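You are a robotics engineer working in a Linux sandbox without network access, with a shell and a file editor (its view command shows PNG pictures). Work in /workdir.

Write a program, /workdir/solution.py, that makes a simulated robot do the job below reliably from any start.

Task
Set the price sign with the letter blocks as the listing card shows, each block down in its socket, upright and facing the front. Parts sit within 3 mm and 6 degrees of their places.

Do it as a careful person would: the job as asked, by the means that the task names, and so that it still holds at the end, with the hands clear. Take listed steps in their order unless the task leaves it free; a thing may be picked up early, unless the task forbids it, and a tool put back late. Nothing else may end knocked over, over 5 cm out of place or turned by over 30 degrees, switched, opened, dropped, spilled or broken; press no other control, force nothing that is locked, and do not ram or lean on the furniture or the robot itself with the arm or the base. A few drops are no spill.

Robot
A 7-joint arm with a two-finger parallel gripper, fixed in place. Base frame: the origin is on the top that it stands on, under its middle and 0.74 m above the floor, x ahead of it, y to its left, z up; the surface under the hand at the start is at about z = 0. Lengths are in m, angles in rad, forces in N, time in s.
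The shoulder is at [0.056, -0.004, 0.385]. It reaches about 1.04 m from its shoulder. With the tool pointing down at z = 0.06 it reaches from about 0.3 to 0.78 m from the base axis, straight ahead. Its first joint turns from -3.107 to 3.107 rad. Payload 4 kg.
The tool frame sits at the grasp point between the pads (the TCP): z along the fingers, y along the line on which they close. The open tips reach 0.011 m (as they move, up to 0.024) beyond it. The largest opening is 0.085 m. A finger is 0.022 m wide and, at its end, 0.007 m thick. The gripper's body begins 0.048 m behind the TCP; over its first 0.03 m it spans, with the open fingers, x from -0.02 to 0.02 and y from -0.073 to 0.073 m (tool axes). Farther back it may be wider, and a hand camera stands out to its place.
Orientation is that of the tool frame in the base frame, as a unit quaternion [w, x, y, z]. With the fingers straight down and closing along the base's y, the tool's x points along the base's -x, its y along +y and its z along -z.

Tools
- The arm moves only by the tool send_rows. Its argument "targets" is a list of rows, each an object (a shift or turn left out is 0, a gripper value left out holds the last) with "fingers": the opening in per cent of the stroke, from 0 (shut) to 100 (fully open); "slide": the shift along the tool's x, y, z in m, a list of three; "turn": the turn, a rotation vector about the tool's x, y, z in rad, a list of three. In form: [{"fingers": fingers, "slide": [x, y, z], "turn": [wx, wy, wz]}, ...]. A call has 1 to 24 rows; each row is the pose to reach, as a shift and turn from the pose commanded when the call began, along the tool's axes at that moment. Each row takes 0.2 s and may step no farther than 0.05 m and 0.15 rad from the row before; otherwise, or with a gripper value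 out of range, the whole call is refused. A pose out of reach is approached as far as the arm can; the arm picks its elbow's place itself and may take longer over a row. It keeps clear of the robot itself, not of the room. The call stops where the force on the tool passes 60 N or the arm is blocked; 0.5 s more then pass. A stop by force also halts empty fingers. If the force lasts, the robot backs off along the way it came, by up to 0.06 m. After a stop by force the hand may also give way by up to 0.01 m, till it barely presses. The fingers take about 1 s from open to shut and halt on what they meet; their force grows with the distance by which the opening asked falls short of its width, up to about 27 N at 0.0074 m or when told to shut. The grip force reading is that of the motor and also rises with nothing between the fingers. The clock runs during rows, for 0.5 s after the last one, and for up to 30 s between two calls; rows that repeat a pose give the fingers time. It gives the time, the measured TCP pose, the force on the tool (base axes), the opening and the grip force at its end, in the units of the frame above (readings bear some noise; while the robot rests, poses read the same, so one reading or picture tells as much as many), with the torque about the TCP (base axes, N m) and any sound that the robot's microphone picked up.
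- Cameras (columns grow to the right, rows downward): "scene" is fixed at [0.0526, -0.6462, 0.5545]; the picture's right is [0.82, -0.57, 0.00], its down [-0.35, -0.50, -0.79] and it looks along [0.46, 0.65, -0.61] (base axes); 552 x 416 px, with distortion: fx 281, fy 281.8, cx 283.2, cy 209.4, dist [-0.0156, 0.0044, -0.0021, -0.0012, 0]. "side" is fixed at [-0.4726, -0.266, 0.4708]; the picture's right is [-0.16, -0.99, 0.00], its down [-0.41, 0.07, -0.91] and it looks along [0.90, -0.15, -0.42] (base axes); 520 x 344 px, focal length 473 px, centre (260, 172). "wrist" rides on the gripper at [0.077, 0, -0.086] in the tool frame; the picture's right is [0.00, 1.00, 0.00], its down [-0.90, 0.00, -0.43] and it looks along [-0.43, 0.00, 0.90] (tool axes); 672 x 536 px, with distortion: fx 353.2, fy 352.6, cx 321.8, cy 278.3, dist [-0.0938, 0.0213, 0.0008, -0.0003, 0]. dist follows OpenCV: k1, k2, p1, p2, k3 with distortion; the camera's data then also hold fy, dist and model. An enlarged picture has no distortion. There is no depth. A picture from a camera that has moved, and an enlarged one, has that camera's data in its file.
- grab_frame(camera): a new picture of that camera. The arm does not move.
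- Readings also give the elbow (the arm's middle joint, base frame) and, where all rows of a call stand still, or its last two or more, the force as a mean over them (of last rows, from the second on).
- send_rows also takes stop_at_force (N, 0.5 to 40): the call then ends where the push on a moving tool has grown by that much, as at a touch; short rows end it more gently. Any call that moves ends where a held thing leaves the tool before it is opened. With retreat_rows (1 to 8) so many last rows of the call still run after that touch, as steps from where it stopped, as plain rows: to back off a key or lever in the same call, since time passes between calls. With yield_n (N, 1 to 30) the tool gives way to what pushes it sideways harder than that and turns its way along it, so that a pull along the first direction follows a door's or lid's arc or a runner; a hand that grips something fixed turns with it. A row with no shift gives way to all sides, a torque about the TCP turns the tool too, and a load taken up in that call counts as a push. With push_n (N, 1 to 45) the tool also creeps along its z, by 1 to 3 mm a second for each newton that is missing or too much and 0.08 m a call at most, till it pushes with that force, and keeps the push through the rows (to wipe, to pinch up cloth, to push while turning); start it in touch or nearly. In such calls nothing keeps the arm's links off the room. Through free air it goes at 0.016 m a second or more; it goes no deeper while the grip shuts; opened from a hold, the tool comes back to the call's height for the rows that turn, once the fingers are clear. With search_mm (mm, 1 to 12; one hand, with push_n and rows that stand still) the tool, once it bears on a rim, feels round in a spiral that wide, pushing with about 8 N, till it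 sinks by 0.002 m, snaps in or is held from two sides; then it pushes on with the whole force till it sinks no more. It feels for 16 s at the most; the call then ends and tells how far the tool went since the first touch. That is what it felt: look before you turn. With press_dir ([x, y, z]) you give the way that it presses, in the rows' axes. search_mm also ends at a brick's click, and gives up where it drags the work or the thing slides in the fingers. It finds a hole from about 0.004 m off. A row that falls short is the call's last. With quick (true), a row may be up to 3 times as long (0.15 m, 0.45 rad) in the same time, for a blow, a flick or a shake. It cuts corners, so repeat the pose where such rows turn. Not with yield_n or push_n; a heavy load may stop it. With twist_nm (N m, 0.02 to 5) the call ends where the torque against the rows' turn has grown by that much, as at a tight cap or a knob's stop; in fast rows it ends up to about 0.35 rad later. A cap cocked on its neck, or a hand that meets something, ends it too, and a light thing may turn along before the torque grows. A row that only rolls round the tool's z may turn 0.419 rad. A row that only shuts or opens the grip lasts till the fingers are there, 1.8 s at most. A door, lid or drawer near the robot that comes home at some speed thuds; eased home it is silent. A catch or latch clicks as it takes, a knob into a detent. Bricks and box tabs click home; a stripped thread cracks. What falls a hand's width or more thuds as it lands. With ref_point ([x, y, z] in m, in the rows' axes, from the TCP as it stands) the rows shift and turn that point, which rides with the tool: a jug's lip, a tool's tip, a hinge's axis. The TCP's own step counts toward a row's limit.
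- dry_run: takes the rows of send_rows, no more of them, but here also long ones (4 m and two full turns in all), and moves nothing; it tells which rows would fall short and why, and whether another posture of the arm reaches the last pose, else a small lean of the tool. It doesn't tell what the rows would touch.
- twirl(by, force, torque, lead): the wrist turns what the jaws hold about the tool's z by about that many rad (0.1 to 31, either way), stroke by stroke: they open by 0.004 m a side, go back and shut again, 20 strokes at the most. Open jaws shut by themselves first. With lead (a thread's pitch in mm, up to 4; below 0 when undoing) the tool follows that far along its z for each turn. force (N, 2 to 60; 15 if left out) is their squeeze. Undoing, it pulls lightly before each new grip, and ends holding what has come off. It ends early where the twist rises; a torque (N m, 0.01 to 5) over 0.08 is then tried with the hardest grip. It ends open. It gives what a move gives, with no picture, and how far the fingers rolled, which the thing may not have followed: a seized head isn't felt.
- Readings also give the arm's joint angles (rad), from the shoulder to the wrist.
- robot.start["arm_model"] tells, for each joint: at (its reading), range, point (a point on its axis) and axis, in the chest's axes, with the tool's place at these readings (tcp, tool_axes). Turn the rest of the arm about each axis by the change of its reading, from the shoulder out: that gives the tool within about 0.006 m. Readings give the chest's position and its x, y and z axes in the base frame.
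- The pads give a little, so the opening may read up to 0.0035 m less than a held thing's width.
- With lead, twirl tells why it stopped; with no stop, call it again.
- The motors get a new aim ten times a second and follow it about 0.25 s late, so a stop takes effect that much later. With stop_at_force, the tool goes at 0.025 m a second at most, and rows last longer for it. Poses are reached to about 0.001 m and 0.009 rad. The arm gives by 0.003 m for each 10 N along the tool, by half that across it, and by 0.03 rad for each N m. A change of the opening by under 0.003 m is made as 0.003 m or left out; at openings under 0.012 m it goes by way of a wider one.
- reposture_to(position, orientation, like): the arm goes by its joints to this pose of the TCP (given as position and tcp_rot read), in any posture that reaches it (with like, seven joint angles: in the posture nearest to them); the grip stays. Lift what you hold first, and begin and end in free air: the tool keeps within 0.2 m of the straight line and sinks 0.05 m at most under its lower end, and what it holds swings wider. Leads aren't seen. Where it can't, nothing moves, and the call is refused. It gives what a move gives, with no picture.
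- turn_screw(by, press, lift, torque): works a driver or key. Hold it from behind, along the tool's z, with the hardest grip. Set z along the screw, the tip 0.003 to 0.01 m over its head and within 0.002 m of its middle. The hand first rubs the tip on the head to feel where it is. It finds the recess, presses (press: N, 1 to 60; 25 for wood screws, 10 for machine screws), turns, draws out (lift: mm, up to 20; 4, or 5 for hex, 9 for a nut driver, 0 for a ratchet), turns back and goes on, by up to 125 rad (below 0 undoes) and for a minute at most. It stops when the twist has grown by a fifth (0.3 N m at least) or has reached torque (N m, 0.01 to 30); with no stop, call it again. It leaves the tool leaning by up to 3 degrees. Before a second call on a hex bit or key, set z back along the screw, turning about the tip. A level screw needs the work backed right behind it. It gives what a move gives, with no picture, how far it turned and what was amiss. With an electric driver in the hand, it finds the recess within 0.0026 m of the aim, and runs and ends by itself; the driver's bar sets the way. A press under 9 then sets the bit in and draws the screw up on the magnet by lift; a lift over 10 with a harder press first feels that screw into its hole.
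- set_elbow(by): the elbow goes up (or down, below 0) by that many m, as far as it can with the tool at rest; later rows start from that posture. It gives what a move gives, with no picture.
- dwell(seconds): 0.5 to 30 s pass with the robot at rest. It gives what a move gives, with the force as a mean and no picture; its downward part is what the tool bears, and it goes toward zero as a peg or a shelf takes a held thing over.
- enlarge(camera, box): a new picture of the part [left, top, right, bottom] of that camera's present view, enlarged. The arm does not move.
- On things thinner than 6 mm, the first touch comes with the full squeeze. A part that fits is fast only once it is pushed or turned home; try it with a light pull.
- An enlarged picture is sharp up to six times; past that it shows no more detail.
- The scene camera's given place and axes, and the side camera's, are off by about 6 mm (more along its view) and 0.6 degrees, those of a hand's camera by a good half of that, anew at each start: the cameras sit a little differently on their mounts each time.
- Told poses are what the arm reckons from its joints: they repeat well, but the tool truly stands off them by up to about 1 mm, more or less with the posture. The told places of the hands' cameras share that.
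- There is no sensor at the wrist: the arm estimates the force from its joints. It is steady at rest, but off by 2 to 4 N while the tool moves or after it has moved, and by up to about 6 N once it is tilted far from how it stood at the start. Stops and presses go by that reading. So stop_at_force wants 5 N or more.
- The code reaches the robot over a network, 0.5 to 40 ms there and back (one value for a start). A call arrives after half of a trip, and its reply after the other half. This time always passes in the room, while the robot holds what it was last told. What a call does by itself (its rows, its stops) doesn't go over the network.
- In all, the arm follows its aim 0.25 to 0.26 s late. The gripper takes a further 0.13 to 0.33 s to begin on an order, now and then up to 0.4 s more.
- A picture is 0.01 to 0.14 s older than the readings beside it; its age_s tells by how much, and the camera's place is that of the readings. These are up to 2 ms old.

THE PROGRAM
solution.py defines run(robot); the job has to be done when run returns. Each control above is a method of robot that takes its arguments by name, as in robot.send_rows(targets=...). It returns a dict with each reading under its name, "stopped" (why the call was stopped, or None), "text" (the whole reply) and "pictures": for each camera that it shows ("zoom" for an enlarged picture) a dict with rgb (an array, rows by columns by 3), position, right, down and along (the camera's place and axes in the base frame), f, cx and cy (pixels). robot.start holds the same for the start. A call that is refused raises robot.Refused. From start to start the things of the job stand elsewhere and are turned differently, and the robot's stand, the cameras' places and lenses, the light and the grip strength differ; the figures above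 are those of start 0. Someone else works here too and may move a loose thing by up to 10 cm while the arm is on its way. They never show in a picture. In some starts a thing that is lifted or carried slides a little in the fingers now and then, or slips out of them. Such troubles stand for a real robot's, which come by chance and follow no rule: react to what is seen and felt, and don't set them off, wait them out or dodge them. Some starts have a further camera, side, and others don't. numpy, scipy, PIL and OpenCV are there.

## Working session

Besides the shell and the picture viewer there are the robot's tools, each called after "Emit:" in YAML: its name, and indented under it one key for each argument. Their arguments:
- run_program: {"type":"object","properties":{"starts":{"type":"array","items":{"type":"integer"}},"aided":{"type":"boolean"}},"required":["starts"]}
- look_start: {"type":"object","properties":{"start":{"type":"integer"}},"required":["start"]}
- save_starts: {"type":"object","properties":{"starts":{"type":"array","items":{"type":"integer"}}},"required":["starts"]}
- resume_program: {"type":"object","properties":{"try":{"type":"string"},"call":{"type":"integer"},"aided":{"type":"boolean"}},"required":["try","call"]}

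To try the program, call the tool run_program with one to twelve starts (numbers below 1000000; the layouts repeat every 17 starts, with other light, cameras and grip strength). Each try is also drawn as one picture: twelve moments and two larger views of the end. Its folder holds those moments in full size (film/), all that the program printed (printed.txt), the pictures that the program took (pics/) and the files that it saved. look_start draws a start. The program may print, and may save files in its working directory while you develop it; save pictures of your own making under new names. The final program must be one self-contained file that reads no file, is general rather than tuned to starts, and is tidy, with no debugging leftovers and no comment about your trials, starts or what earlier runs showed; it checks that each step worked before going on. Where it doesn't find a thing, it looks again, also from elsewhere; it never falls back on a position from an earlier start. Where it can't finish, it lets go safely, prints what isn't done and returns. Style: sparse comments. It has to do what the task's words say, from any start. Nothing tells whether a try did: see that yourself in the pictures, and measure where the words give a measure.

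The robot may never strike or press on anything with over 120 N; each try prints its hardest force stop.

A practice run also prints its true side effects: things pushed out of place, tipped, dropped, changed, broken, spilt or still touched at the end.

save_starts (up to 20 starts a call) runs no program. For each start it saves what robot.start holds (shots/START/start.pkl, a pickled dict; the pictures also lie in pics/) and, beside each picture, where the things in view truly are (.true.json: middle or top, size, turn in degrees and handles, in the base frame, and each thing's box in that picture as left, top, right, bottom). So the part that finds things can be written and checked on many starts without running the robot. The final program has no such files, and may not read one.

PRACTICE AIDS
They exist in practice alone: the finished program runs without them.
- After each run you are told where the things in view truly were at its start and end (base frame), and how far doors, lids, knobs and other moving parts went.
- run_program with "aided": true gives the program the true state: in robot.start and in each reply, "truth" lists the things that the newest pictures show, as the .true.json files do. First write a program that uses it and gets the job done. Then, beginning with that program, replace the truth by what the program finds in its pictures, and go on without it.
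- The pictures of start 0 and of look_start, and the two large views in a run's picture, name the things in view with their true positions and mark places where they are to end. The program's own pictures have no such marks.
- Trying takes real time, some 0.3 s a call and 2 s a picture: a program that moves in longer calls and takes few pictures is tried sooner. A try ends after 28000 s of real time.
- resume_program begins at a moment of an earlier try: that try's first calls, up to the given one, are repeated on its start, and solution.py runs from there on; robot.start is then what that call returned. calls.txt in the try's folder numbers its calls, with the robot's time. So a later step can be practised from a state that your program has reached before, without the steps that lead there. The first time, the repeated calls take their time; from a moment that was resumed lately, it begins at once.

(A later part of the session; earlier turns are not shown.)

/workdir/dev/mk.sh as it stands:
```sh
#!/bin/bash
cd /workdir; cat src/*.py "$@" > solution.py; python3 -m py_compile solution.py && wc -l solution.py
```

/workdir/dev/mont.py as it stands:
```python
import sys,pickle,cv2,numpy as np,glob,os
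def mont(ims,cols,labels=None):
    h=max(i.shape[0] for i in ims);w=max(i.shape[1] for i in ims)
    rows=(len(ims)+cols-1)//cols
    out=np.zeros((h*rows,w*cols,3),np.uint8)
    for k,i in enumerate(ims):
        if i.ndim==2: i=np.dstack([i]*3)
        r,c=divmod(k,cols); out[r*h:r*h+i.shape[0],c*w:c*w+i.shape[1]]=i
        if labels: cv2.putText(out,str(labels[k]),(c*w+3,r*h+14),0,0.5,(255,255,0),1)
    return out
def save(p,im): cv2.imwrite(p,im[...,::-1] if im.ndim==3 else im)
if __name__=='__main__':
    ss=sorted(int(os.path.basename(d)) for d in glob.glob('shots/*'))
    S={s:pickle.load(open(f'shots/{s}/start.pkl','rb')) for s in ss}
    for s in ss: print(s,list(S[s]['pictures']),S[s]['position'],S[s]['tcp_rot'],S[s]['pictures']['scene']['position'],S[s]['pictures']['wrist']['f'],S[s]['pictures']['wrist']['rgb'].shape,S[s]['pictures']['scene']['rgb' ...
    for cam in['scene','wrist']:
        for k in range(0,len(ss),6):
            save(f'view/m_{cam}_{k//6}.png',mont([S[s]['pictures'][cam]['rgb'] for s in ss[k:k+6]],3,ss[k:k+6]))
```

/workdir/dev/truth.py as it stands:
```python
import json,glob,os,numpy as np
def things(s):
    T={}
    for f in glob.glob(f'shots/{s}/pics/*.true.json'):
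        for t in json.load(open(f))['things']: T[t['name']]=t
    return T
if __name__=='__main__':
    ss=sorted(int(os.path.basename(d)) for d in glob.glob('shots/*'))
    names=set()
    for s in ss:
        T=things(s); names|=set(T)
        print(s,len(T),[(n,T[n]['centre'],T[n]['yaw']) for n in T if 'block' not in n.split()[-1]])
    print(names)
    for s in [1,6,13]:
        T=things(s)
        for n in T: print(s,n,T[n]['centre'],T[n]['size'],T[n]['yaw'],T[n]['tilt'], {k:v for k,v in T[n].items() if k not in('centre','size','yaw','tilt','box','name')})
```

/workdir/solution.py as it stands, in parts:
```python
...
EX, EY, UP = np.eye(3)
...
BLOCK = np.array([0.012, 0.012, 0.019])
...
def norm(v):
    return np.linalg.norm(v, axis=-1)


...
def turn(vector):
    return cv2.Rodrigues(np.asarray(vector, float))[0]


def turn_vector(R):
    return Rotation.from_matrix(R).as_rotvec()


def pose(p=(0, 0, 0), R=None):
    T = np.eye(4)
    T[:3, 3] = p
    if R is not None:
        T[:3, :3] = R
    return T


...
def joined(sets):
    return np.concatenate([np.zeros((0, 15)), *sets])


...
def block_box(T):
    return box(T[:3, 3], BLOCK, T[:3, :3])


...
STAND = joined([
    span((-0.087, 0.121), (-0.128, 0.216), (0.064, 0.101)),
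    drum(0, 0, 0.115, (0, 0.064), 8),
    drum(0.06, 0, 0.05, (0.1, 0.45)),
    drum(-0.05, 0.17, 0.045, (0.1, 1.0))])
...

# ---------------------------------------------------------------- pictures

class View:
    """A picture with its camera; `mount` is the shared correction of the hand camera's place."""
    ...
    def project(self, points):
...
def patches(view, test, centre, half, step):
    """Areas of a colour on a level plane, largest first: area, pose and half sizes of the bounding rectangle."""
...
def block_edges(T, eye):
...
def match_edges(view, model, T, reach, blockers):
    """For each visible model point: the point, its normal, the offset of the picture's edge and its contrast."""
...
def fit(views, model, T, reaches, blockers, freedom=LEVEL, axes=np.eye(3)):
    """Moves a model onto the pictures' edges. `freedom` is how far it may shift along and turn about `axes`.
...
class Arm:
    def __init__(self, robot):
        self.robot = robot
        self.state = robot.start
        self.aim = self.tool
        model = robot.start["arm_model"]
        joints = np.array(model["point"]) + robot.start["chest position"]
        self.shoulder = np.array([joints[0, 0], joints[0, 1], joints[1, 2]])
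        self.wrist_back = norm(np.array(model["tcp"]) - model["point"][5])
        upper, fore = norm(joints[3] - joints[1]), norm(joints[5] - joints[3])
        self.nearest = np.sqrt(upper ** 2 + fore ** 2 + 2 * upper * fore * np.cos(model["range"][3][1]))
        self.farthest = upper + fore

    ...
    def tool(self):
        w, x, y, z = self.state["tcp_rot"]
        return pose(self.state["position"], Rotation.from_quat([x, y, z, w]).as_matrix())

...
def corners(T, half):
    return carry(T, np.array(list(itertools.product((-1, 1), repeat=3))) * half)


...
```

View /workdir/start0/pics/000_scene.png

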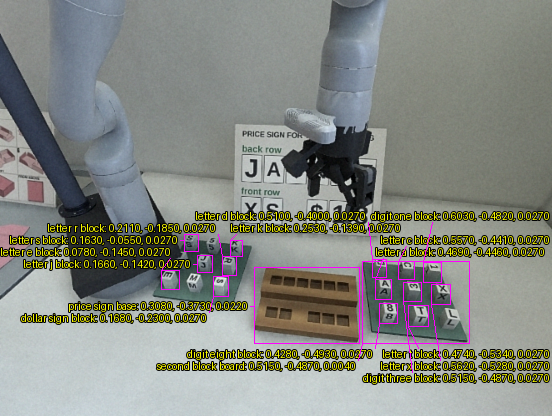

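```bash
cd /workdir; ls runs runs/007_start0; nproc; python3 dev/truth.py | tail -60 | cut -c1-200 | head -24; cat runs/007_start0/log.txt | cut -c1-250
```

```text
runs:
002_start6
004_start1
005_start1
006_start1
007_start0
007_start3
007_start6
007_start8

runs/007_start0:
00_high.pkl
01_cal.pkl
02_cal.pkl
03_cal.pkl
04_card.pkl
05_board.pkl
06_board.pkl
07_held.pkl
08_held.pkl
09_held.pkl
10_held.pkl
11_held.pkl
12_drop.pkl
13_drop.pkl
14_drop.pkl
15_drop.pkl
16_drop.pkl
17_drop.pkl
18_drop.pkl
19_drop.pkl
20_drop.pkl
21_drop.pkl
calls.txt
film
film.png
log.txt
pics
printed.txt
solution.py
2
16 16 [('price sign base', [0.478, -0.005, 0.022], -5.0), ('listing card', [0.502, 0.29, 0.133], 2.0)]
17 15 [('price sign base', [0.308, -0.373, 0.022], -42.0), ('first block board', [0.166, -0.142, 0.004], -43.0)]
18 16 [('price sign base', [0.484, -0.001, 0.022], 12.0), ('listing card', [0.529, 0.291, 0.133], -3.0), ('second block board', [0.715, 0.023, 0.004], 0.0)]
19 12 [('price sign base', [0.474, -0.02, 0.022], -1.0)]
27 13 [('price sign base', [0.466, -0.009, 0.022], 2.0)]
34 16 [('price sign base', [0.308, -0.373, 0.022], -42.0), ('first block board', [0.166, -0.142, 0.004], -43.0)]
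36 13 [('price sign base', [0.474, -0.02, 0.022], -1.0)]
44 16 [('price sign base', [0.466, -0.009, 0.022], 2.0)]
51 16 [('price sign base', [0.308, -0.373, 0.022], -42.0), ('listing card', [0.515, -0.102, 0.133], -39.0)]
104 16 [('price sign base', [0.474, -0.02, 0.022], -1.0)]
112 14 [('price sign base', [0.466, -0.009, 0.022], 2.0)]
{'dollar sign block', 'digit one block', 'second block board', 'letter k block', 'price sign base', 'letter e block', 'letter r block', 'letter a block', 'letter d block', 'digit eight block', 'digit 
1 price sign base [0.484, -0.001, 0.022] [0.21, 0.136, 0.044] 12.0 0 {'foot_top_z': [0.0, 0.044]}
1 letter j block [0.235, 0.011, 0.027] [0.024, 0.024, 0.038] -2.0 0 {'foot_top_z': [0.008, 0.046]}
1 letter a block [0.653, 0.023, 0.027] [0.024, 0.024, 0.038] -2.0 0 {'foot_top_z': [0.008, 0.046]}
1 letter c block [0.715, 0.085, 0.027] [0.024, 0.024, 0.038] -90.0 0 {'foot_top_z': [0.008, 0.046]}
1 letter k block [0.303, 0.066, 0.027] [0.024, 0.024, 0.038] -5.0 0 {'foot_top_z': [0.008, 0.046]}
1 letter e block [0.167, -0.044, 0.027] [0.024, 0.024, 0.038] -96.0 0 {'foot_top_z': [0.008, 0.046]}
1 letter t block [0.715, -0.039, 0.027] [0.024, 0.024, 0.038] 0.0 0 {'foot_top_z': [0.008, 0.046]}
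1 letter x block [0.777, 0.023, 0.027] [0.024, 0.024, 0.038] -1.0 0 {'foot_top_z': [0.008, 0.046]}
1 letter s block [0.18, 0.079, 0.027] [0.024, 0.024, 0.038] -8.0 0 {'foot_top_z': [0.008, 0.046]}
1 dollar sign block [0.29, -0.057, 0.027] [0.024, 0.024, 0.038] -97.0 0 {'foot_top_z': [0.008, 0.046]}
1 digit one block [0.777, 0.085, 0.027] [0.024, 0.024, 0.038] -91.0 0 {'foot_top_z': [0.008, 0.046]}
1 digit eight block [0.653, -0.039, 0.027] [0.024, 0.024, 0.038] -2.0 0 {'foot_top_z': [0.008, 0.046]}
wood 0.0286785 [305.8, -378.6, 0.0] 138.36646270751953 [0.10413904 0.07499007]
[-0.438, 0.466, 0.822, 1.609, -0.356, 1.225, 0.344]
True [-0.922, 0.63, 0.246, 1.77, -0.209, 0.764, 2.108]
True [-0.674, 0.501, 0.534, 2.201, -0.745, 0.461, 1.068]
True [-0.627, 0.808, 0.885, 1.735, -0.895, 1.236, -0.422]
mount [1.64, -1.39, 8.12] [2.58, 1.4, 4.69] sign [308.66, -374.39, 0.0] -42.573022554712196 [(np.float64(1.0), 328), (np.float64(1.0), 304), (np.float64(1.0), 328)]
True [-0.92, 0.667, 0.726, 1.382, -0.88, 1.874, -0.625]
green 0.020727 [162.82, -150.8, 0.0] [0.09449329 0.09355071]
True [-1.339, 0.365, 0.093, 2.463, -0.318, 0.442, 2.716]
green 0.020025 [506.89, -495.81, 0.0] [0.09567263 0.09355228]
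True [-0.942, 1.11, 0.204, 0.764, -0.344, 1.323, 1.868]
None
None
None
letter a block ['mean force: [-1.76, -0.69, -0.94]']
None
None
None
digit eight block ['mean force: [-2.23, -0.57, -1.46]']
None
None
None
letter t block ['mean force: [0.16, 1.2, -0.82]']
None
None
None
letter d block ['mean force: [-2.69, -1.85, -1.26]']
None
None
None
letter c block ['mean force: [-0.4, 0.45, -0.81]']
```

```bash
cd /workdir; cat > dev/t_cal.py <<'EOF'
import sys,time; sys.path.insert(0,'dev'); sys.path.insert(0,'.')
from mont import *
from solution import *
def load(f):
    d=pickle.load(open(f,'rb')); return d,View(d['pic'],d['mount'],d['hand'])
mm=lambda v:np.round(np.asarray(v)*1000,1).tolist()
for s in sys.argv[1:]:
    print('==',s)
    for f in sorted(glob.glob(f'runs/007_start{s}/*_board.pkl')):
        d,v=load(f); sign=d['sign']
        print('mount',mm(d['mount'][:3,3]),mm(turn_vector(d['mount'][:3,:3])),'eye',mm(v.eye),'f',v.picture['f'],v.size, v.picture['cx'],v.picture['cy'])
        tr={t['name']:pose(t['centre'],turn(UP*np.radians(t['yaw']))) for t in d['truth'] if t['name'].endswith('block')}
        for k,T in tr.items():
            if norm(T[:3,3]-d['centre'])>0.13: continue
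            others=joined([STAND]+[block_box(C) for C in tr.values() if C is not T])
            A,q,n=fit([v],block_edges,T,(0.004,0.002,0.001,0.001),others)
            B,q2,n2=fit([v],block_edges,A,(0.002,0.001,0.001),others,np.array([.02,.02,.02,1e-6,1e-6,.5]))
            print('  ',k[:12],mm((T[:3,3]-v.eye)),'lvl',mm(A[:3,3]-T[:3,3])[:2],round(q,2),n,'free',mm(B[:3,3]-T[:3,3]),round(q2,2))
EOF
dev/mk.sh; python3 dev/t_cal.py 0 3 6 8
```

```text
856 solution.py
== 0
mount [1.6, -1.4, 8.1] [2.6, 1.4, 4.7] eye [161.1, -156.5, 261.1] f 505.9 [672 538] 317.4 435.5
   letter j blo [4.9, 14.5, -234.1] lvl [0.1, -1.7] 1.0 28 free [0.1, -1.7, 0.8] 1.0
   letter k blo [91.9, 17.5, -234.1] lvl [0.7, -2.5] 1.0 63 free [0.9, -2.5, -0.6] 1.0
   letter e blo [-83.1, 11.5, -234.1] lvl [0.7, -0.8] 1.0 63 free [0.4, -0.8, -0.9] 1.0
   letter s blo [1.9, 101.5, -234.1] lvl [1.0, -1.3] 0.98 54 free [1.0, -0.5, -1.9] 0.98
   dollar sign  [6.9, -73.5, -234.1] lvl [0.3, -1.2] 0.94 63 free [0.3, -1.1, 0.2] 0.94
   letter m blo [-38.1, -31.5, -234.1] lvl [0.5, -0.5] 1.0 49 free [0.5, -0.5, 0.2] 1.0
   letter r blo [49.9, -28.5, -234.1] lvl [-0.1, -1.3] 0.98 49 free [-0.2, -1.3, 0.5] 0.98
   digit two bl [-41.1, 56.5, -234.1] lvl [1.4, -1.0] 1.0 38 free [1.4, -1.1, 0.2] 1.0
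mount [1.6, -1.4, 8.1] [2.6, 1.4, 4.7] eye [503.8, -499.8, 262.9] f 515.0 [672 538] 366.5 442.8
   letter a blo [-34.8, 53.8, -235.9] lvl [0.7, -1.4] 1.0 49 free [0.8, -1.5, 0.6] 1.0
   letter c blo [53.2, 58.8, -235.9] lvl [0.5, -1.8] 0.96 49 free [0.3, -1.9, 0.6] 0.96
   letter t blo [-29.8, -34.2, -235.9] lvl [0.2, -0.9] 1.0 49 free [0.3, -0.8, 0.6] 1.0
   letter x blo [58.2, -28.2, -235.9] lvl [-0.1, -2.4] 0.94 49 free [-0.4, -2.3, 1.1] 0.98
   digit one bl [99.2, 17.8, -235.9] lvl [0.6, -2.3] 1.0 60 free [0.5, -2.3, 0.1] 1.0
   digit eight  [-75.8, 6.8, -235.9] lvl [0.2, -0.4] 1.0 63 free [0.3, -0.4, 0.3] 1.0
   letter l blo [17.2, -75.2, -235.9] lvl [-0.6, -1.6] 0.97 63 free [-0.7, -1.4, 0.4] 0.97
   digit three  [11.2, 12.8, -235.9] lvl [0.9, -1.8] 0.96 28 free [0.9, -1.8, 0.2] 0.96
   letter d blo [6.2, 99.8, -235.9] lvl [1.4, -1.2] 0.87 63 free [1.5, -1.1, -0.3] 0.87
== 3
mount [2.5, -1.5, -6.6] [0.9, 6.6, 3.1] eye [253.7, 14.5, 276.3] f 491.0 [672 538] 325.7 422.5
   letter j blo [-8.7, 8.5, -249.3] lvl [0.0, -0.4] 1.0 28 free [0.1, -0.6, 4.3] 1.0
   letter k blo [53.3, 70.5, -249.3] lvl [0.0, -0.3] 0.92 63 free [-0.2, -0.7, 1.2] 0.94
   letter e blo [-70.7, -53.5, -249.3] lvl [0.1, -0.3] 1.0 63 free [0.7, 0.2, 2.6] 1.0
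   letter s blo [-70.7, 70.5, -249.3] lvl [0.0, -0.6] 0.89 54 free [0.2, -0.7, 0.4] 0.87
   dollar sign  [53.3, -53.5, -249.3] lvl [-0.1, -0.4] 0.76 63 free [-0.7, 0.2, 3.2] 0.78
   letter m blo [-8.7, -53.5, -249.3] lvl [0.0, -0.3] 0.98 49 free [0.1, 0.4, 3.9] 1.0
   letter r blo [53.3, 8.5, -249.3] lvl [-0.2, -0.5] 0.92 49 free [-0.6, -0.6, 2.9] 0.9
   digit two bl [-70.7, 8.5, -249.3] lvl [-0.0, -0.5] 1.0 49 free [0.6, -0.5, 2.2] 1.0
mount [2.5, -1.5, -6.6] [0.9, 6.6, 3.1] eye [725.9, 6.7, 276.3] f 512.3 [672 538] 371.2 440.3
   letter a blo [-61.9, 13.3, -249.3] lvl [-0.2, 0.1] 1.0 49 free [0.2, 0.0, 2.2] 1.0
   letter c blo [0.1, 74.3, -249.3] lvl [0.3, 0.8] 0.9 49 free [0.2, -0.3, 4.0] 0.92
   letter t blo [-0.9, -49.7, -249.3] lvl [0.4, 0.5] 0.73 49 free [0.6, 1.7, 5.4] 0.94
   letter x blo [62.1, 12.3, -249.3] lvl [-0.0, 0.5] 0.88 49 free [-1.1, 0.2, 4.7] 1.0
   digit one bl [62.1, 74.3, -249.3] lvl [0.6, 0.9] 0.79 63 free [0.3, 0.6, 0.9] 0.84
   digit eight  [-62.9, -48.7, -249.3] lvl [0.6, -0.1] 0.94 63 free [1.3, 0.6, 3.6] 0.94
   letter l blo [61.1, -49.7, -249.3] lvl [0.7, 0.1] 0.79 63 free [0.1, 0.8, 3.1] 0.89
   digit three  [0.1, 12.3, -249.3] lvl [0.0, 0.8] 1.0 28 free [-0.0, 0.5, 5.2] 1.0
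   letter d blo [-61.9, 75.3, -249.3] lvl [0.1, 0.4] 0.87 63 free [0.5, -0.2, 1.7] 0.84
== 6
mount [2.5, 1.2, -4.5] [-2.2, 2.5, -0.0] eye [234.9, 29.6, 320.2] f 545.5 [672 538] 362.9 466.5
   letter j blo [6.1, 1.4, -293.2] lvl [-0.2, -0.2] 1.0 28 free [-0.2, -0.2, 0.7] 1.0
   letter k blo [67.1, 64.4, -293.2] lvl [-0.3, -0.2] 0.94 63 free [-0.5, -0.3, 0.6] 0.94
   letter e blo [-54.9, -61.6, -293.2] lvl [-0.3, -0.3] 1.0 63 free [-0.3, -0.3, -0.0] 1.0
   letter s blo [-56.9, 62.4, -293.2] lvl [-0.4, -0.2] 0.97 63 free [-0.4, -0.2, 0.1] 0.97
   dollar sign  [69.1, -59.6, -293.2] lvl [-0.3, -0.2] 0.98 63 free [-0.2, -0.2, -0.0] 0.98
   digit five b [5.1, 63.4, -293.2] lvl [-0.3, -0.1] 0.92 49 free [-0.3, -0.1, 0.1] 0.92
   letter r blo [68.1, 2.4, -293.2] lvl [-0.3, -0.2] 0.92 49 free [-0.3, -0.2, 0.2] 0.92
   digit two bl [-55.9, 0.4, -293.2] lvl [-0.3, -0.3] 1.0 49 free [-0.4, -0.3, -0.3] 1.0
mount [2.5, 1.2, -4.5] [-2.2, 2.5, -0.0] eye [714.7, 4.2, 274.1] f 486.0 [672 538] 363.5 420.0
   letter a blo [-52.7, -0.2, -247.1] lvl [-0.2, 0.9] 0.98 49 free [-0.7, 0.9, -1.8] 0.98
   letter c blo [3.3, 67.8, -247.1] lvl [-1.0, 0.6] 0.96 49 free [-1.0, 0.9, -0.7] 0.98
   letter t blo [15.3, -55.2, -247.1] lvl [-0.5, 0.9] 0.96 49 free [-0.5, 0.7, -0.5] 0.98
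   letter x blo [71.3, 11.8, -247.1] lvl [-1.4, 1.5] 0.98 49 free [-1.2, 1.5, -0.8] 0.98
   digit one bl [65.3, 73.8, -247.1] lvl [-1.7, 0.9] 0.94 63 free [-1.6, 1.0, -0.5] 0.94
   digit eight  [-46.7, -61.2, -247.1] lvl [0.1, 0.4] 0.97 63 free [-0.0, 0.3, -0.5] 1.0
   digit three  [9.3, 5.8, -247.1] lvl [-0.7, 1.2] 1.0 28 free [-0.7, 1.3, -0.9] 1.0
   letter d blo [-58.7, 61.8, -247.1] lvl [-0.5, 0.4] 0.9 63 free [-0.9, 0.8, -1.4] 0.92
   letter l blo [77.3, -49.2, -247.1] lvl [-1.1, 1.2] 0.98 63 free [-0.8, 1.0, -0.9] 0.98
== 8
mount [0.6, -1.7, 2.4] [2.6, -0.2, -4.1] eye [226.5, 7.8, 312.8] f 553.1 [672 538] 360.5 472.1
   letter j blo [10.5, 4.2, -285.8] lvl [0.2, 1.1] 1.0 28 free [0.1, 1.1, 2.1] 1.0
   letter k blo [77.5, 60.2, -285.8] lvl [0.6, 1.6] 0.89 63 free [0.1, 1.3, 1.4] 0.9
   letter e blo [-57.5, -50.8, -285.8] lvl [1.0, -0.2] 1.0 63 free [1.0, -0.1, 0.4] 1.0
   letter s blo [-45.5, 72.2, -285.8] lvl [-0.3, 0.5] 0.86 63 free [-0.2, 0.3, 0.6] 0.86
   dollar sign  [66.5, -62.8, -285.8] lvl [0.5, 1.0] 0.94 63 free [0.3, 1.2, 0.9] 0.95
   digit five b [16.5, 66.2, -285.8] lvl [-0.3, 1.1] 0.9 49 free [-0.5, 0.5, 2.2] 0.9
   letter r blo [72.5, -0.8, -285.8] lvl [-0.0, 0.7] 1.0 49 free [-0.5, 0.7, 1.7] 1.0
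   digit two bl [-51.5, 10.2, -285.8] lvl [0.4, 0.5] 1.0 49 free [0.5, 0.5, 0.6] 1.0
mount [0.6, -1.7, 2.4] [2.6, -0.2, -4.1] eye [701.3, -7.1, 266.2] f 505.5 [672 538] 369.3 435.4
   letter a blo [-46.3, 8.1, -239.2] lvl [-0.4, 0.0] 1.0 49 free [-0.4, 0.0, 0.2] 1.0
   letter c blo [18.7, 67.1, -239.2] lvl [-0.2, -0.4] 0.92 49 free [-0.6, -1.2, 2.6] 0.94
   letter t blo [11.7, -56.9, -239.2] lvl [0.3, -0.1] 0.98 49 free [0.1, 0.4, 2.3] 0.96
   letter x blo [76.7, 1.1, -239.2] lvl [0.4, 0.4] 1.0 49 free [0.3, 0.4, 0.4] 1.0
   digit one bl [80.7, 63.1, -239.2] lvl [-0.4, 0.2] 0.97 63 free [-0.5, 0.1, 0.5] 0.95
   digit eight  [-50.3, -52.9, -239.2] lvl [0.4, -0.9] 0.97 63 free [0.5, -0.8, 0.5] 0.98
   letter d blo [-43.3, 70.1, -239.2] lvl [-0.2, 0.0] 0.84 63 free [-0.1, -0.0, 0.3] 0.84
   digit three  [15.7, 5.1, -239.2] lvl [-0.7, -0.2] 1.0 28 free [-0.9, -0.3, 3.4] 1.0
   letter l blo [73.7, -60.9, -239.2] lvl [0.1, 0.6] 1.0 51 free [0.3, 0.5, -0.6] 0.98
```

```bash
cd /workdir; cat > dev/t_held.py <<'EOF'
import sys,time; sys.path.insert(0,'dev'); sys.path.insert(0,'.')
from mont import *
from solution import *
mm=lambda v:np.round(np.asarray(v)*1000,1).tolist()
ims=[]
for s in sys.argv[1:]:
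    for f in sorted(glob.glob(f'runs/007_start{s}/*_held.pkl')):
        d=pickle.load(open(f,'rb')); v=View(d['pic'],d['mount']); tool=d['tool']; T=tool@d['held']
        tr=min((t for t in d['truth'] if t['name'].endswith('block')),key=lambda t:norm(T[:3,3]-t['centre']))
        out=[]
        for fr in ([.004,.002,.004,1e-6,1e-6,.01],[.004,.002,.004,1e-6,.1,.01]):
            A,q,n=fit([v],block_edges,T,(0.003,0.0015,0.001,0.0007),joined([]),np.array(fr),tool[:3,:3])
            out+=[mm((A[:3,3]-tr['centre'])@tool[:3,:3]),mm(turn_vector(A[:3,:3]@T[:3,:3].T)@tool[:3,:3])[1],round(q,2),n]
        print(s,tr['name'][:10],tr['tilt'],mm((T[:3,3]-tr['centre'])@tool[:3,:3]),out)
        im=v.picture['rgb'].copy()
        for p in v.project(block_edges(A,v.eye)[0]): cv2.circle(im,tuple(np.round(p).astype(int)),2,(255,0,0),-1)
        ims.append(cv2.resize(im,None,fx=.6,fy=.6,interpolation=cv2.INTER_AREA))
save('view/m.png',mont(ims[::2][:8],4))
EOF
python3 dev/t_held.py 0 3 6 8
```

```text
0 letter a b 0 [0.2, 1.7, -0.2] [[0.6, 0.5, -0.5], 0.0, np.float64(0.86), 49, [-0.2, 0.5, 0.4], 30.0, np.float64(0.98), 49]
0 digit eigh 0 [-0.1, 2.0, -0.8] [[-0.1, 1.6, -0.5], 0.0, np.float64(0.88), 49, [-1.2, 1.3, 0.9], 35.0, np.float64(0.96), 49]
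0 letter t b 0 [-0.2, 1.6, 0.5] [[0.1, 1.4, 0.3], 0.0, np.float64(0.71), 49, [-1.0, 0.7, 1.6], 36.2, np.float64(0.94), 49]
0 letter d b 0 [0.3, 1.2, 0.1] [[0.6, 0.2, 0.6], 0.0, np.float64(0.84), 49, [-0.2, 0.2, 1.5], 33.3, np.float64(0.98), 49]
0 letter c b 0 [0.1, 2.3, 0.5] [[0.5, 1.6, 0.2], 0.0, np.float64(0.73), 49, [-0.7, 1.1, 1.6], 35.7, np.float64(0.96), 49]
3 letter a b 0 [-0.1, 0.6, 0.5] [[0.4, -0.2, -0.6], -0.0, np.float64(0.76), 49, [-0.9, 0.2, 1.0], 31.6, np.float64(0.84), 49]
3 digit eigh 0 [-1.1, 0.2, -0.6] [[0.2, -0.2, -1.6], 0.0, np.float64(0.67), 49, [-0.9, 0.1, -0.0], 32.5, np.float64(0.88), 49]
3 letter t b 0 [-0.9, 0.0, 0.1] [[0.4, -0.3, -0.9], -0.0, np.float64(0.82), 49, [-0.3, -0.2, -0.2], 31.6, np.float64(0.86), 49]
3 letter c b 0 [-0.3, -0.5, 0.5] [[0.2, -0.6, 0.1], -0.0, np.float64(0.82), 49, [-0.9, -0.6, 1.5], 33.6, np.float64(0.86), 49]
6 letter a b 0 [0.0, 1.3, 0.1] [[0.2, 1.0, -1.3], 0.0, np.float64(0.53), 49, [-1.3, 1.3, 2.2], 34.5, np.float64(0.9), 49]
6 digit eigh 0 [0.1, 1.1, 0.1] [[-0.2, 0.9, 0.1], -0.0, np.float64(0.9), 49, [-1.4, 1.1, 1.7], 33.6, np.float64(0.86), 49]
6 letter t b 0 [0.4, 1.0, -0.3] [[-0.4, 0.8, -0.2], -0.0, np.float64(0.86), 49, [-1.7, 0.6, 1.4], 35.3, np.float64(0.92), 49]
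6 letter d b 1 [-2.1, 0.2, 0.4] [[-1.2, 0.4, 1.0], 0.0, np.float64(0.86), 49, [-2.3, 0.4, 2.4], 34.1, np.float64(0.96), 49]
6 letter c b 0 [-0.3, 1.2, -0.0] [[-0.6, 0.7, 0.2], -0.0, np.float64(0.76), 49, [-1.4, 0.7, 1.2], 24.2, np.float64(0.88), 49]
8 letter a b 0 [-0.0, -1.3, -0.1] [[-0.2, -0.2, -0.1], 0.0, np.float64(0.96), 49, [-1.5, -0.1, 1.5], 38.7, np.float64(1.0), 49]
8 digit eigh 0 [-0.2, -1.2, -0.8] [[-0.2, -0.0, -0.4], -0.0, np.float64(0.82), 49, [-1.3, 0.2, 1.0], 33.3, np.float64(0.96), 49]
8 digit thre 0 [-1.2, 62.4, -80.2] [[-1.4, 62.4, -76.0], 0.0, np.float64(0.31), 49, [0.9, 62.1, -78.2], 33.1, np.float64(0.27), 49]
```

View /workdir/view/m.png

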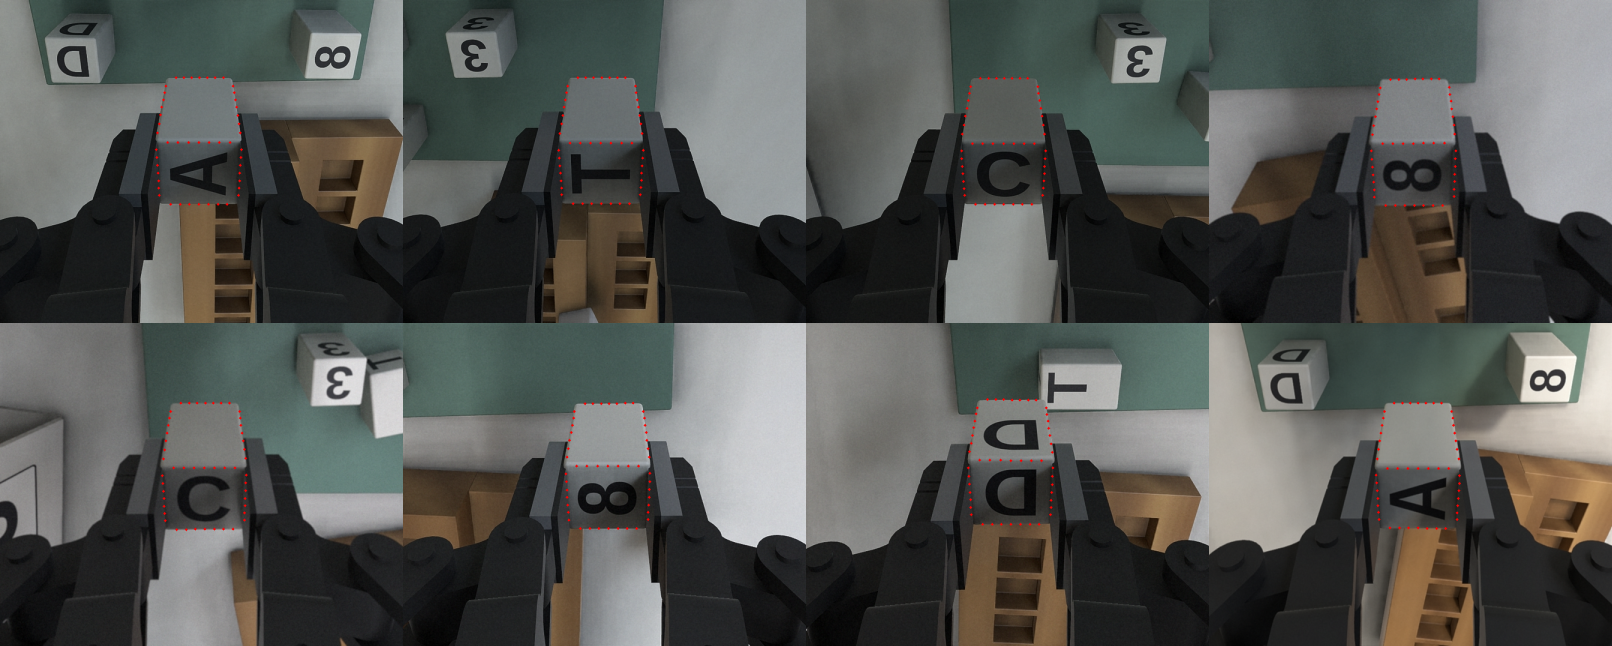

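```bash
cd /workdir; cat > dev/t_held2.py <<'EOF'
import sys,time; sys.path.insert(0,'dev'); sys.path.insert(0,'.')
from mont import *
from solution import *
mm=lambda v:np.round(np.asarray(v)*1000,2).tolist()
ims=[]
for s in sys.argv[1:]:
    for f in sorted(glob.glob(f'runs/007_start{s}/*_held.pkl'))[:3]:
        d=pickle.load(open(f,'rb')); v=View(d['pic'],d['mount']); tool=d['tool']; T=tool@d['held']
        A,q,n=fit([v],block_edges,T,(0.003,0.0015,0.001,0.0007),joined([]),np.array([.004,.002,1e-6,1e-6,1e-6,.01]),tool[:3,:3])
        p,nn,o,c=match_edges(v,block_edges,A,0.001,joined([]))
        out=[]
        for k in range(0,len(p),7):
            mid=(p[k+3]-A[:3,3]); out.append((tuple(np.round(mid@tool[:3,:3]*1000).astype(int).tolist()),mm(np.median(o[k:k+7])*np.sign(nn[k+3]@(mid if abs((mid@tool[:3,:3])[1])>.005 else tool[:3,0])))))
        print(s,sorted(out))
        im=v.picture['rgb'].copy(); at=v.project(corners(A,BLOCK)); lo=(at.min(0)-25).astype(int); hi=(at.max(0)+25).astype(int)
        ims.append(cv2.resize(cv2.convertScaleAbs(im[lo[1]:hi[1],lo[0]:hi[0]],alpha=1.4),None,fx=2.5,fy=2.5,interpolation=cv2.INTER_CUBIC))
save('view/m.png',mont(ims[::3],4))
EOF
python3 dev/t_held2.py 0 6 8
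```

```text
0 [((-12, 0, -19), -0.09), ((0, -12, -18), -0.48), ((0, 12, -18), -0.32), ((11, -12, 0), 0.02), ((11, 12, 0), 0.03), ((12, 0, -19), -0.77), ((12, 0, 19), 0.04)]
0 [((-12, 0, -19), 0.04), ((0, -12, -18), -0.08), ((0, 12, -18), -0.14), ((11, -12, 0), 0.14), ((11, 12, 0), -0.55), ((12, 0, -19), -0.36), ((12, 0, 19), -0.02)]
0 [((-12, 0, -19), -0.03), ((0, -12, -18), -0.03), ((0, 12, -18), 0.02), ((11, -12, 0), 0.31), ((11, 12, 0), -0.53), ((12, 0, -19), -0.37), ((12, 0, 19), 0.03)]
6 [((-12, 0, -19), 0.06), ((0, -12, -18), -0.66), ((0, 12, -18), -0.44), ((11, -12, 0), -0.59), ((11, 12, 0), 0.02), ((12, 0, -19), -0.77), ((12, 0, 18), -0.08)]
6 [((-12, 0, -19), 0.01), ((0, -12, -18), -0.51), ((0, 12, -18), -0.46), ((11, -12, 0), 0.0), ((11, 12, 0), 0.03), ((12, 0, -19), 0.3), ((12, 0, 18), -0.03)]
6 [((-12, 0, -19), 0.03), ((0, -12, -18), -0.46), ((0, 12, -18), -0.42), ((11, -12, 0), -0.01), ((11, 12, 0), 0.01), ((12, 0, -19), -0.59), ((12, 0, 18), -0.03)]
8 [((-12, 0, -19), 0.01), ((0, -12, -18), -0.31), ((0, 12, -18), -0.37), ((11, -12, 0), 0.04), ((11, 12, 0), 0.06), ((12, 0, -19), -0.34), ((12, 0, 18), -0.01)]
8 [((-12, 0, -19), 0.11), ((0, -12, -18), -0.63), ((0, 12, -18), -0.44), ((11, -12, 0), -0.1), ((11, 12, 0), 0.01), ((12, 0, -19), -0.79), ((12, 0, 18), -0.07)]
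8 [((-12, 0, -19), 0.89), ((0, -12, -18), -0.05), ((0, 12, -18), -0.05), ((11, -12, 0), 0.07), ((11, 12, 0), 0.11), ((12, 0, -19), -0.02), ((12, 0, 18), -0.15)]
```

View /workdir/view/m.png

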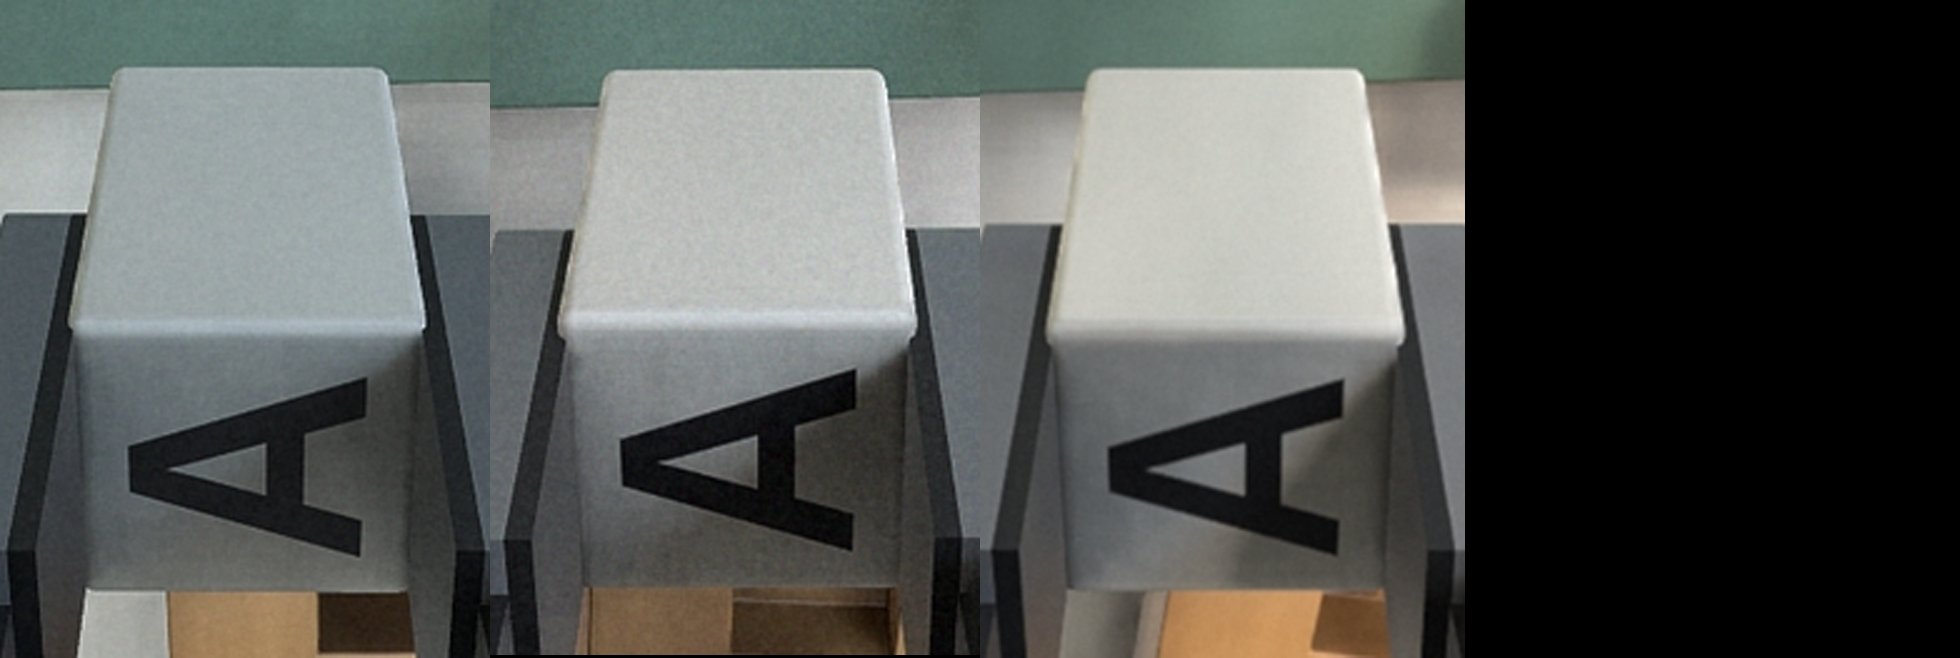

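```bash
cd /workdir; python3 - <<'EOF'
import pickle,glob,sys,os
sys.path.insert(0,'.'); sys.path.insert(0,'dev')
from solution import *
from truth import things
s=pickle.load(open('shots/1/start.pkl','rb'))
print(s['arm_model']['range']); print(list(s))
class R: start=s
a=Arm(R); print(a.shoulder,a.wrist_back,a.nearest,a.farthest)
for k in range(17):
    if not os.path.exists(f'shots/{k}/start.pkl'): continue
    s=pickle.load(open(f'shots/{k}/start.pkl','rb')); T=things(k)
    v=View(s['pictures']['scene'])
    w=patches(v,is_wood,np.array([0.4,0,0.03]),0.6,0.003); g=patches(v,is_green,np.array([0.4,0,0.008]),0.6,0.003)
    print(k,s['position'],np.round(s['pictures']['scene']['position'],2),[(round(f[0],4),np.round(f[2],3).tolist()) for f in w[:2]],[round(f[0],4) for f in g[:3]])
EOF
cat runs/007_start8/calls.txt | head -12
```

```text
[[-3.05433, 3.05433], [-2.19911, 2.19911], [-3.05433, 3.05433], [0.03491, 2.53073], [-3.05433, 3.05433], [-2.04204, 2.04204], [-3.05433, 3.05433]]
['stopped', 'text', 'clock', 'position', 'tcp_rot', 'wrist_force', 'wrist_torque', 'opening', 'grip_force', 'joint angles', 'elbow', 'chest position', 'chest axes', 'pictures', 'arm_model']
[0.0601 0.     0.3846] 0.30950042003202516 0.24325671084013228 0.7352914214848822
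0 [0.3487, -0.3661, 0.2716] [ 0.05 -0.65  0.55] [(0.0287, [0.104, 0.075])] [0.0207, 0.02, 0.0001]
1 [0.5425, -0.0327, 0.2672] [ 0.05 -0.5   0.71] [(0.0315, [0.117, 0.075])] [0.0129, 0.0039, 0.0002]
3 [0.4995, -0.2143, 0.305] [ 0.22 -0.5   0.56] [(0.0299, [0.11, 0.077])] [0.0173, 0.0075, 0.0007]
4 [0.5587, 0.0447, 0.2686] [ 0.05 -0.65  0.71] [(0.0305, [0.108, 0.08])] [0.0138, 0.0069, 0.0007]
5 [0.5257, -0.1371, 0.2558] [ 0.05 -0.5   0.55] [(0.0305, [0.114, 0.078])] [0.0155, 0.0081, 0.0005]
6 [0.4498, 0.0958, 0.3596] [ 0.22 -0.65  0.71] [(0.0288, [0.102, 0.075])] [0.015, 0.0076, 0.0006]
7 [0.4831, 0.2181, 0.3362] [ 0.22 -0.5   0.71] [(0.0291, [0.103, 0.077])] [0.0157, 0.0131, 0.0005]
8 [0.5085, 0.2854, 0.2836] [ 0.22 -0.65  0.71] [(0.0317, [0.104, 0.081])] [0.0129, 0.006, 0.0003]
9 [0.5027, 0.2058, 0.3545] [ 0.22 -0.64  0.72] [(0.0321, [0.107, 0.081])] [0.0144, 0.0058, 0.0006]
11 [0.3704, 0.3334, 0.3559] [ 0.22 -0.65  0.71] [(0.029, [0.103, 0.078])] [0.0165, 0.0088, 0.0008]
12 [0.4587, 0.291, 0.2523] [ 0.05 -0.5   0.55] [(0.0329, [0.113, 0.082])] [0.0143, 0.007, 0.0003]
13 [0.5162, 0.0587, 0.2686] [ 0.4  -0.64  0.72] [(0.0295, [0.104, 0.08])] [0.0139, 0.013, 0.0001]
14 [0.3853, -0.3443, 0.2511] [ 0.05 -0.5   0.71] [(0.0324, [0.116, 0.078])] [0.0184, 0.0043, 0.0008]
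15 [0.5417, -0.0436, 0.2662] [ 0.4  -0.64  0.72] [(0.033, [0.105, 0.084])] [0.0146, 0.0145, 0.0001]
16 [0.4751, 0.1776, 0.2537] [ 0.22 -0.65  0.71] [(0.033, [0.107, 0.084])] [0.0116, 0.0005, 0.0004]
1 1.4 s send_rows
2 4.3 s send_rows
3 13.8 s reposture_to
4 13.8 s grab_frame
5 13.9 s dry_run
6 17.2 s send_rows
7 17.2 s enlarge
8 17.3 s dry_run
9 21.0 s send_rows
10 21.1 s enlarge
11 21.1 s dry_run
12 25.3 s send_rows
```

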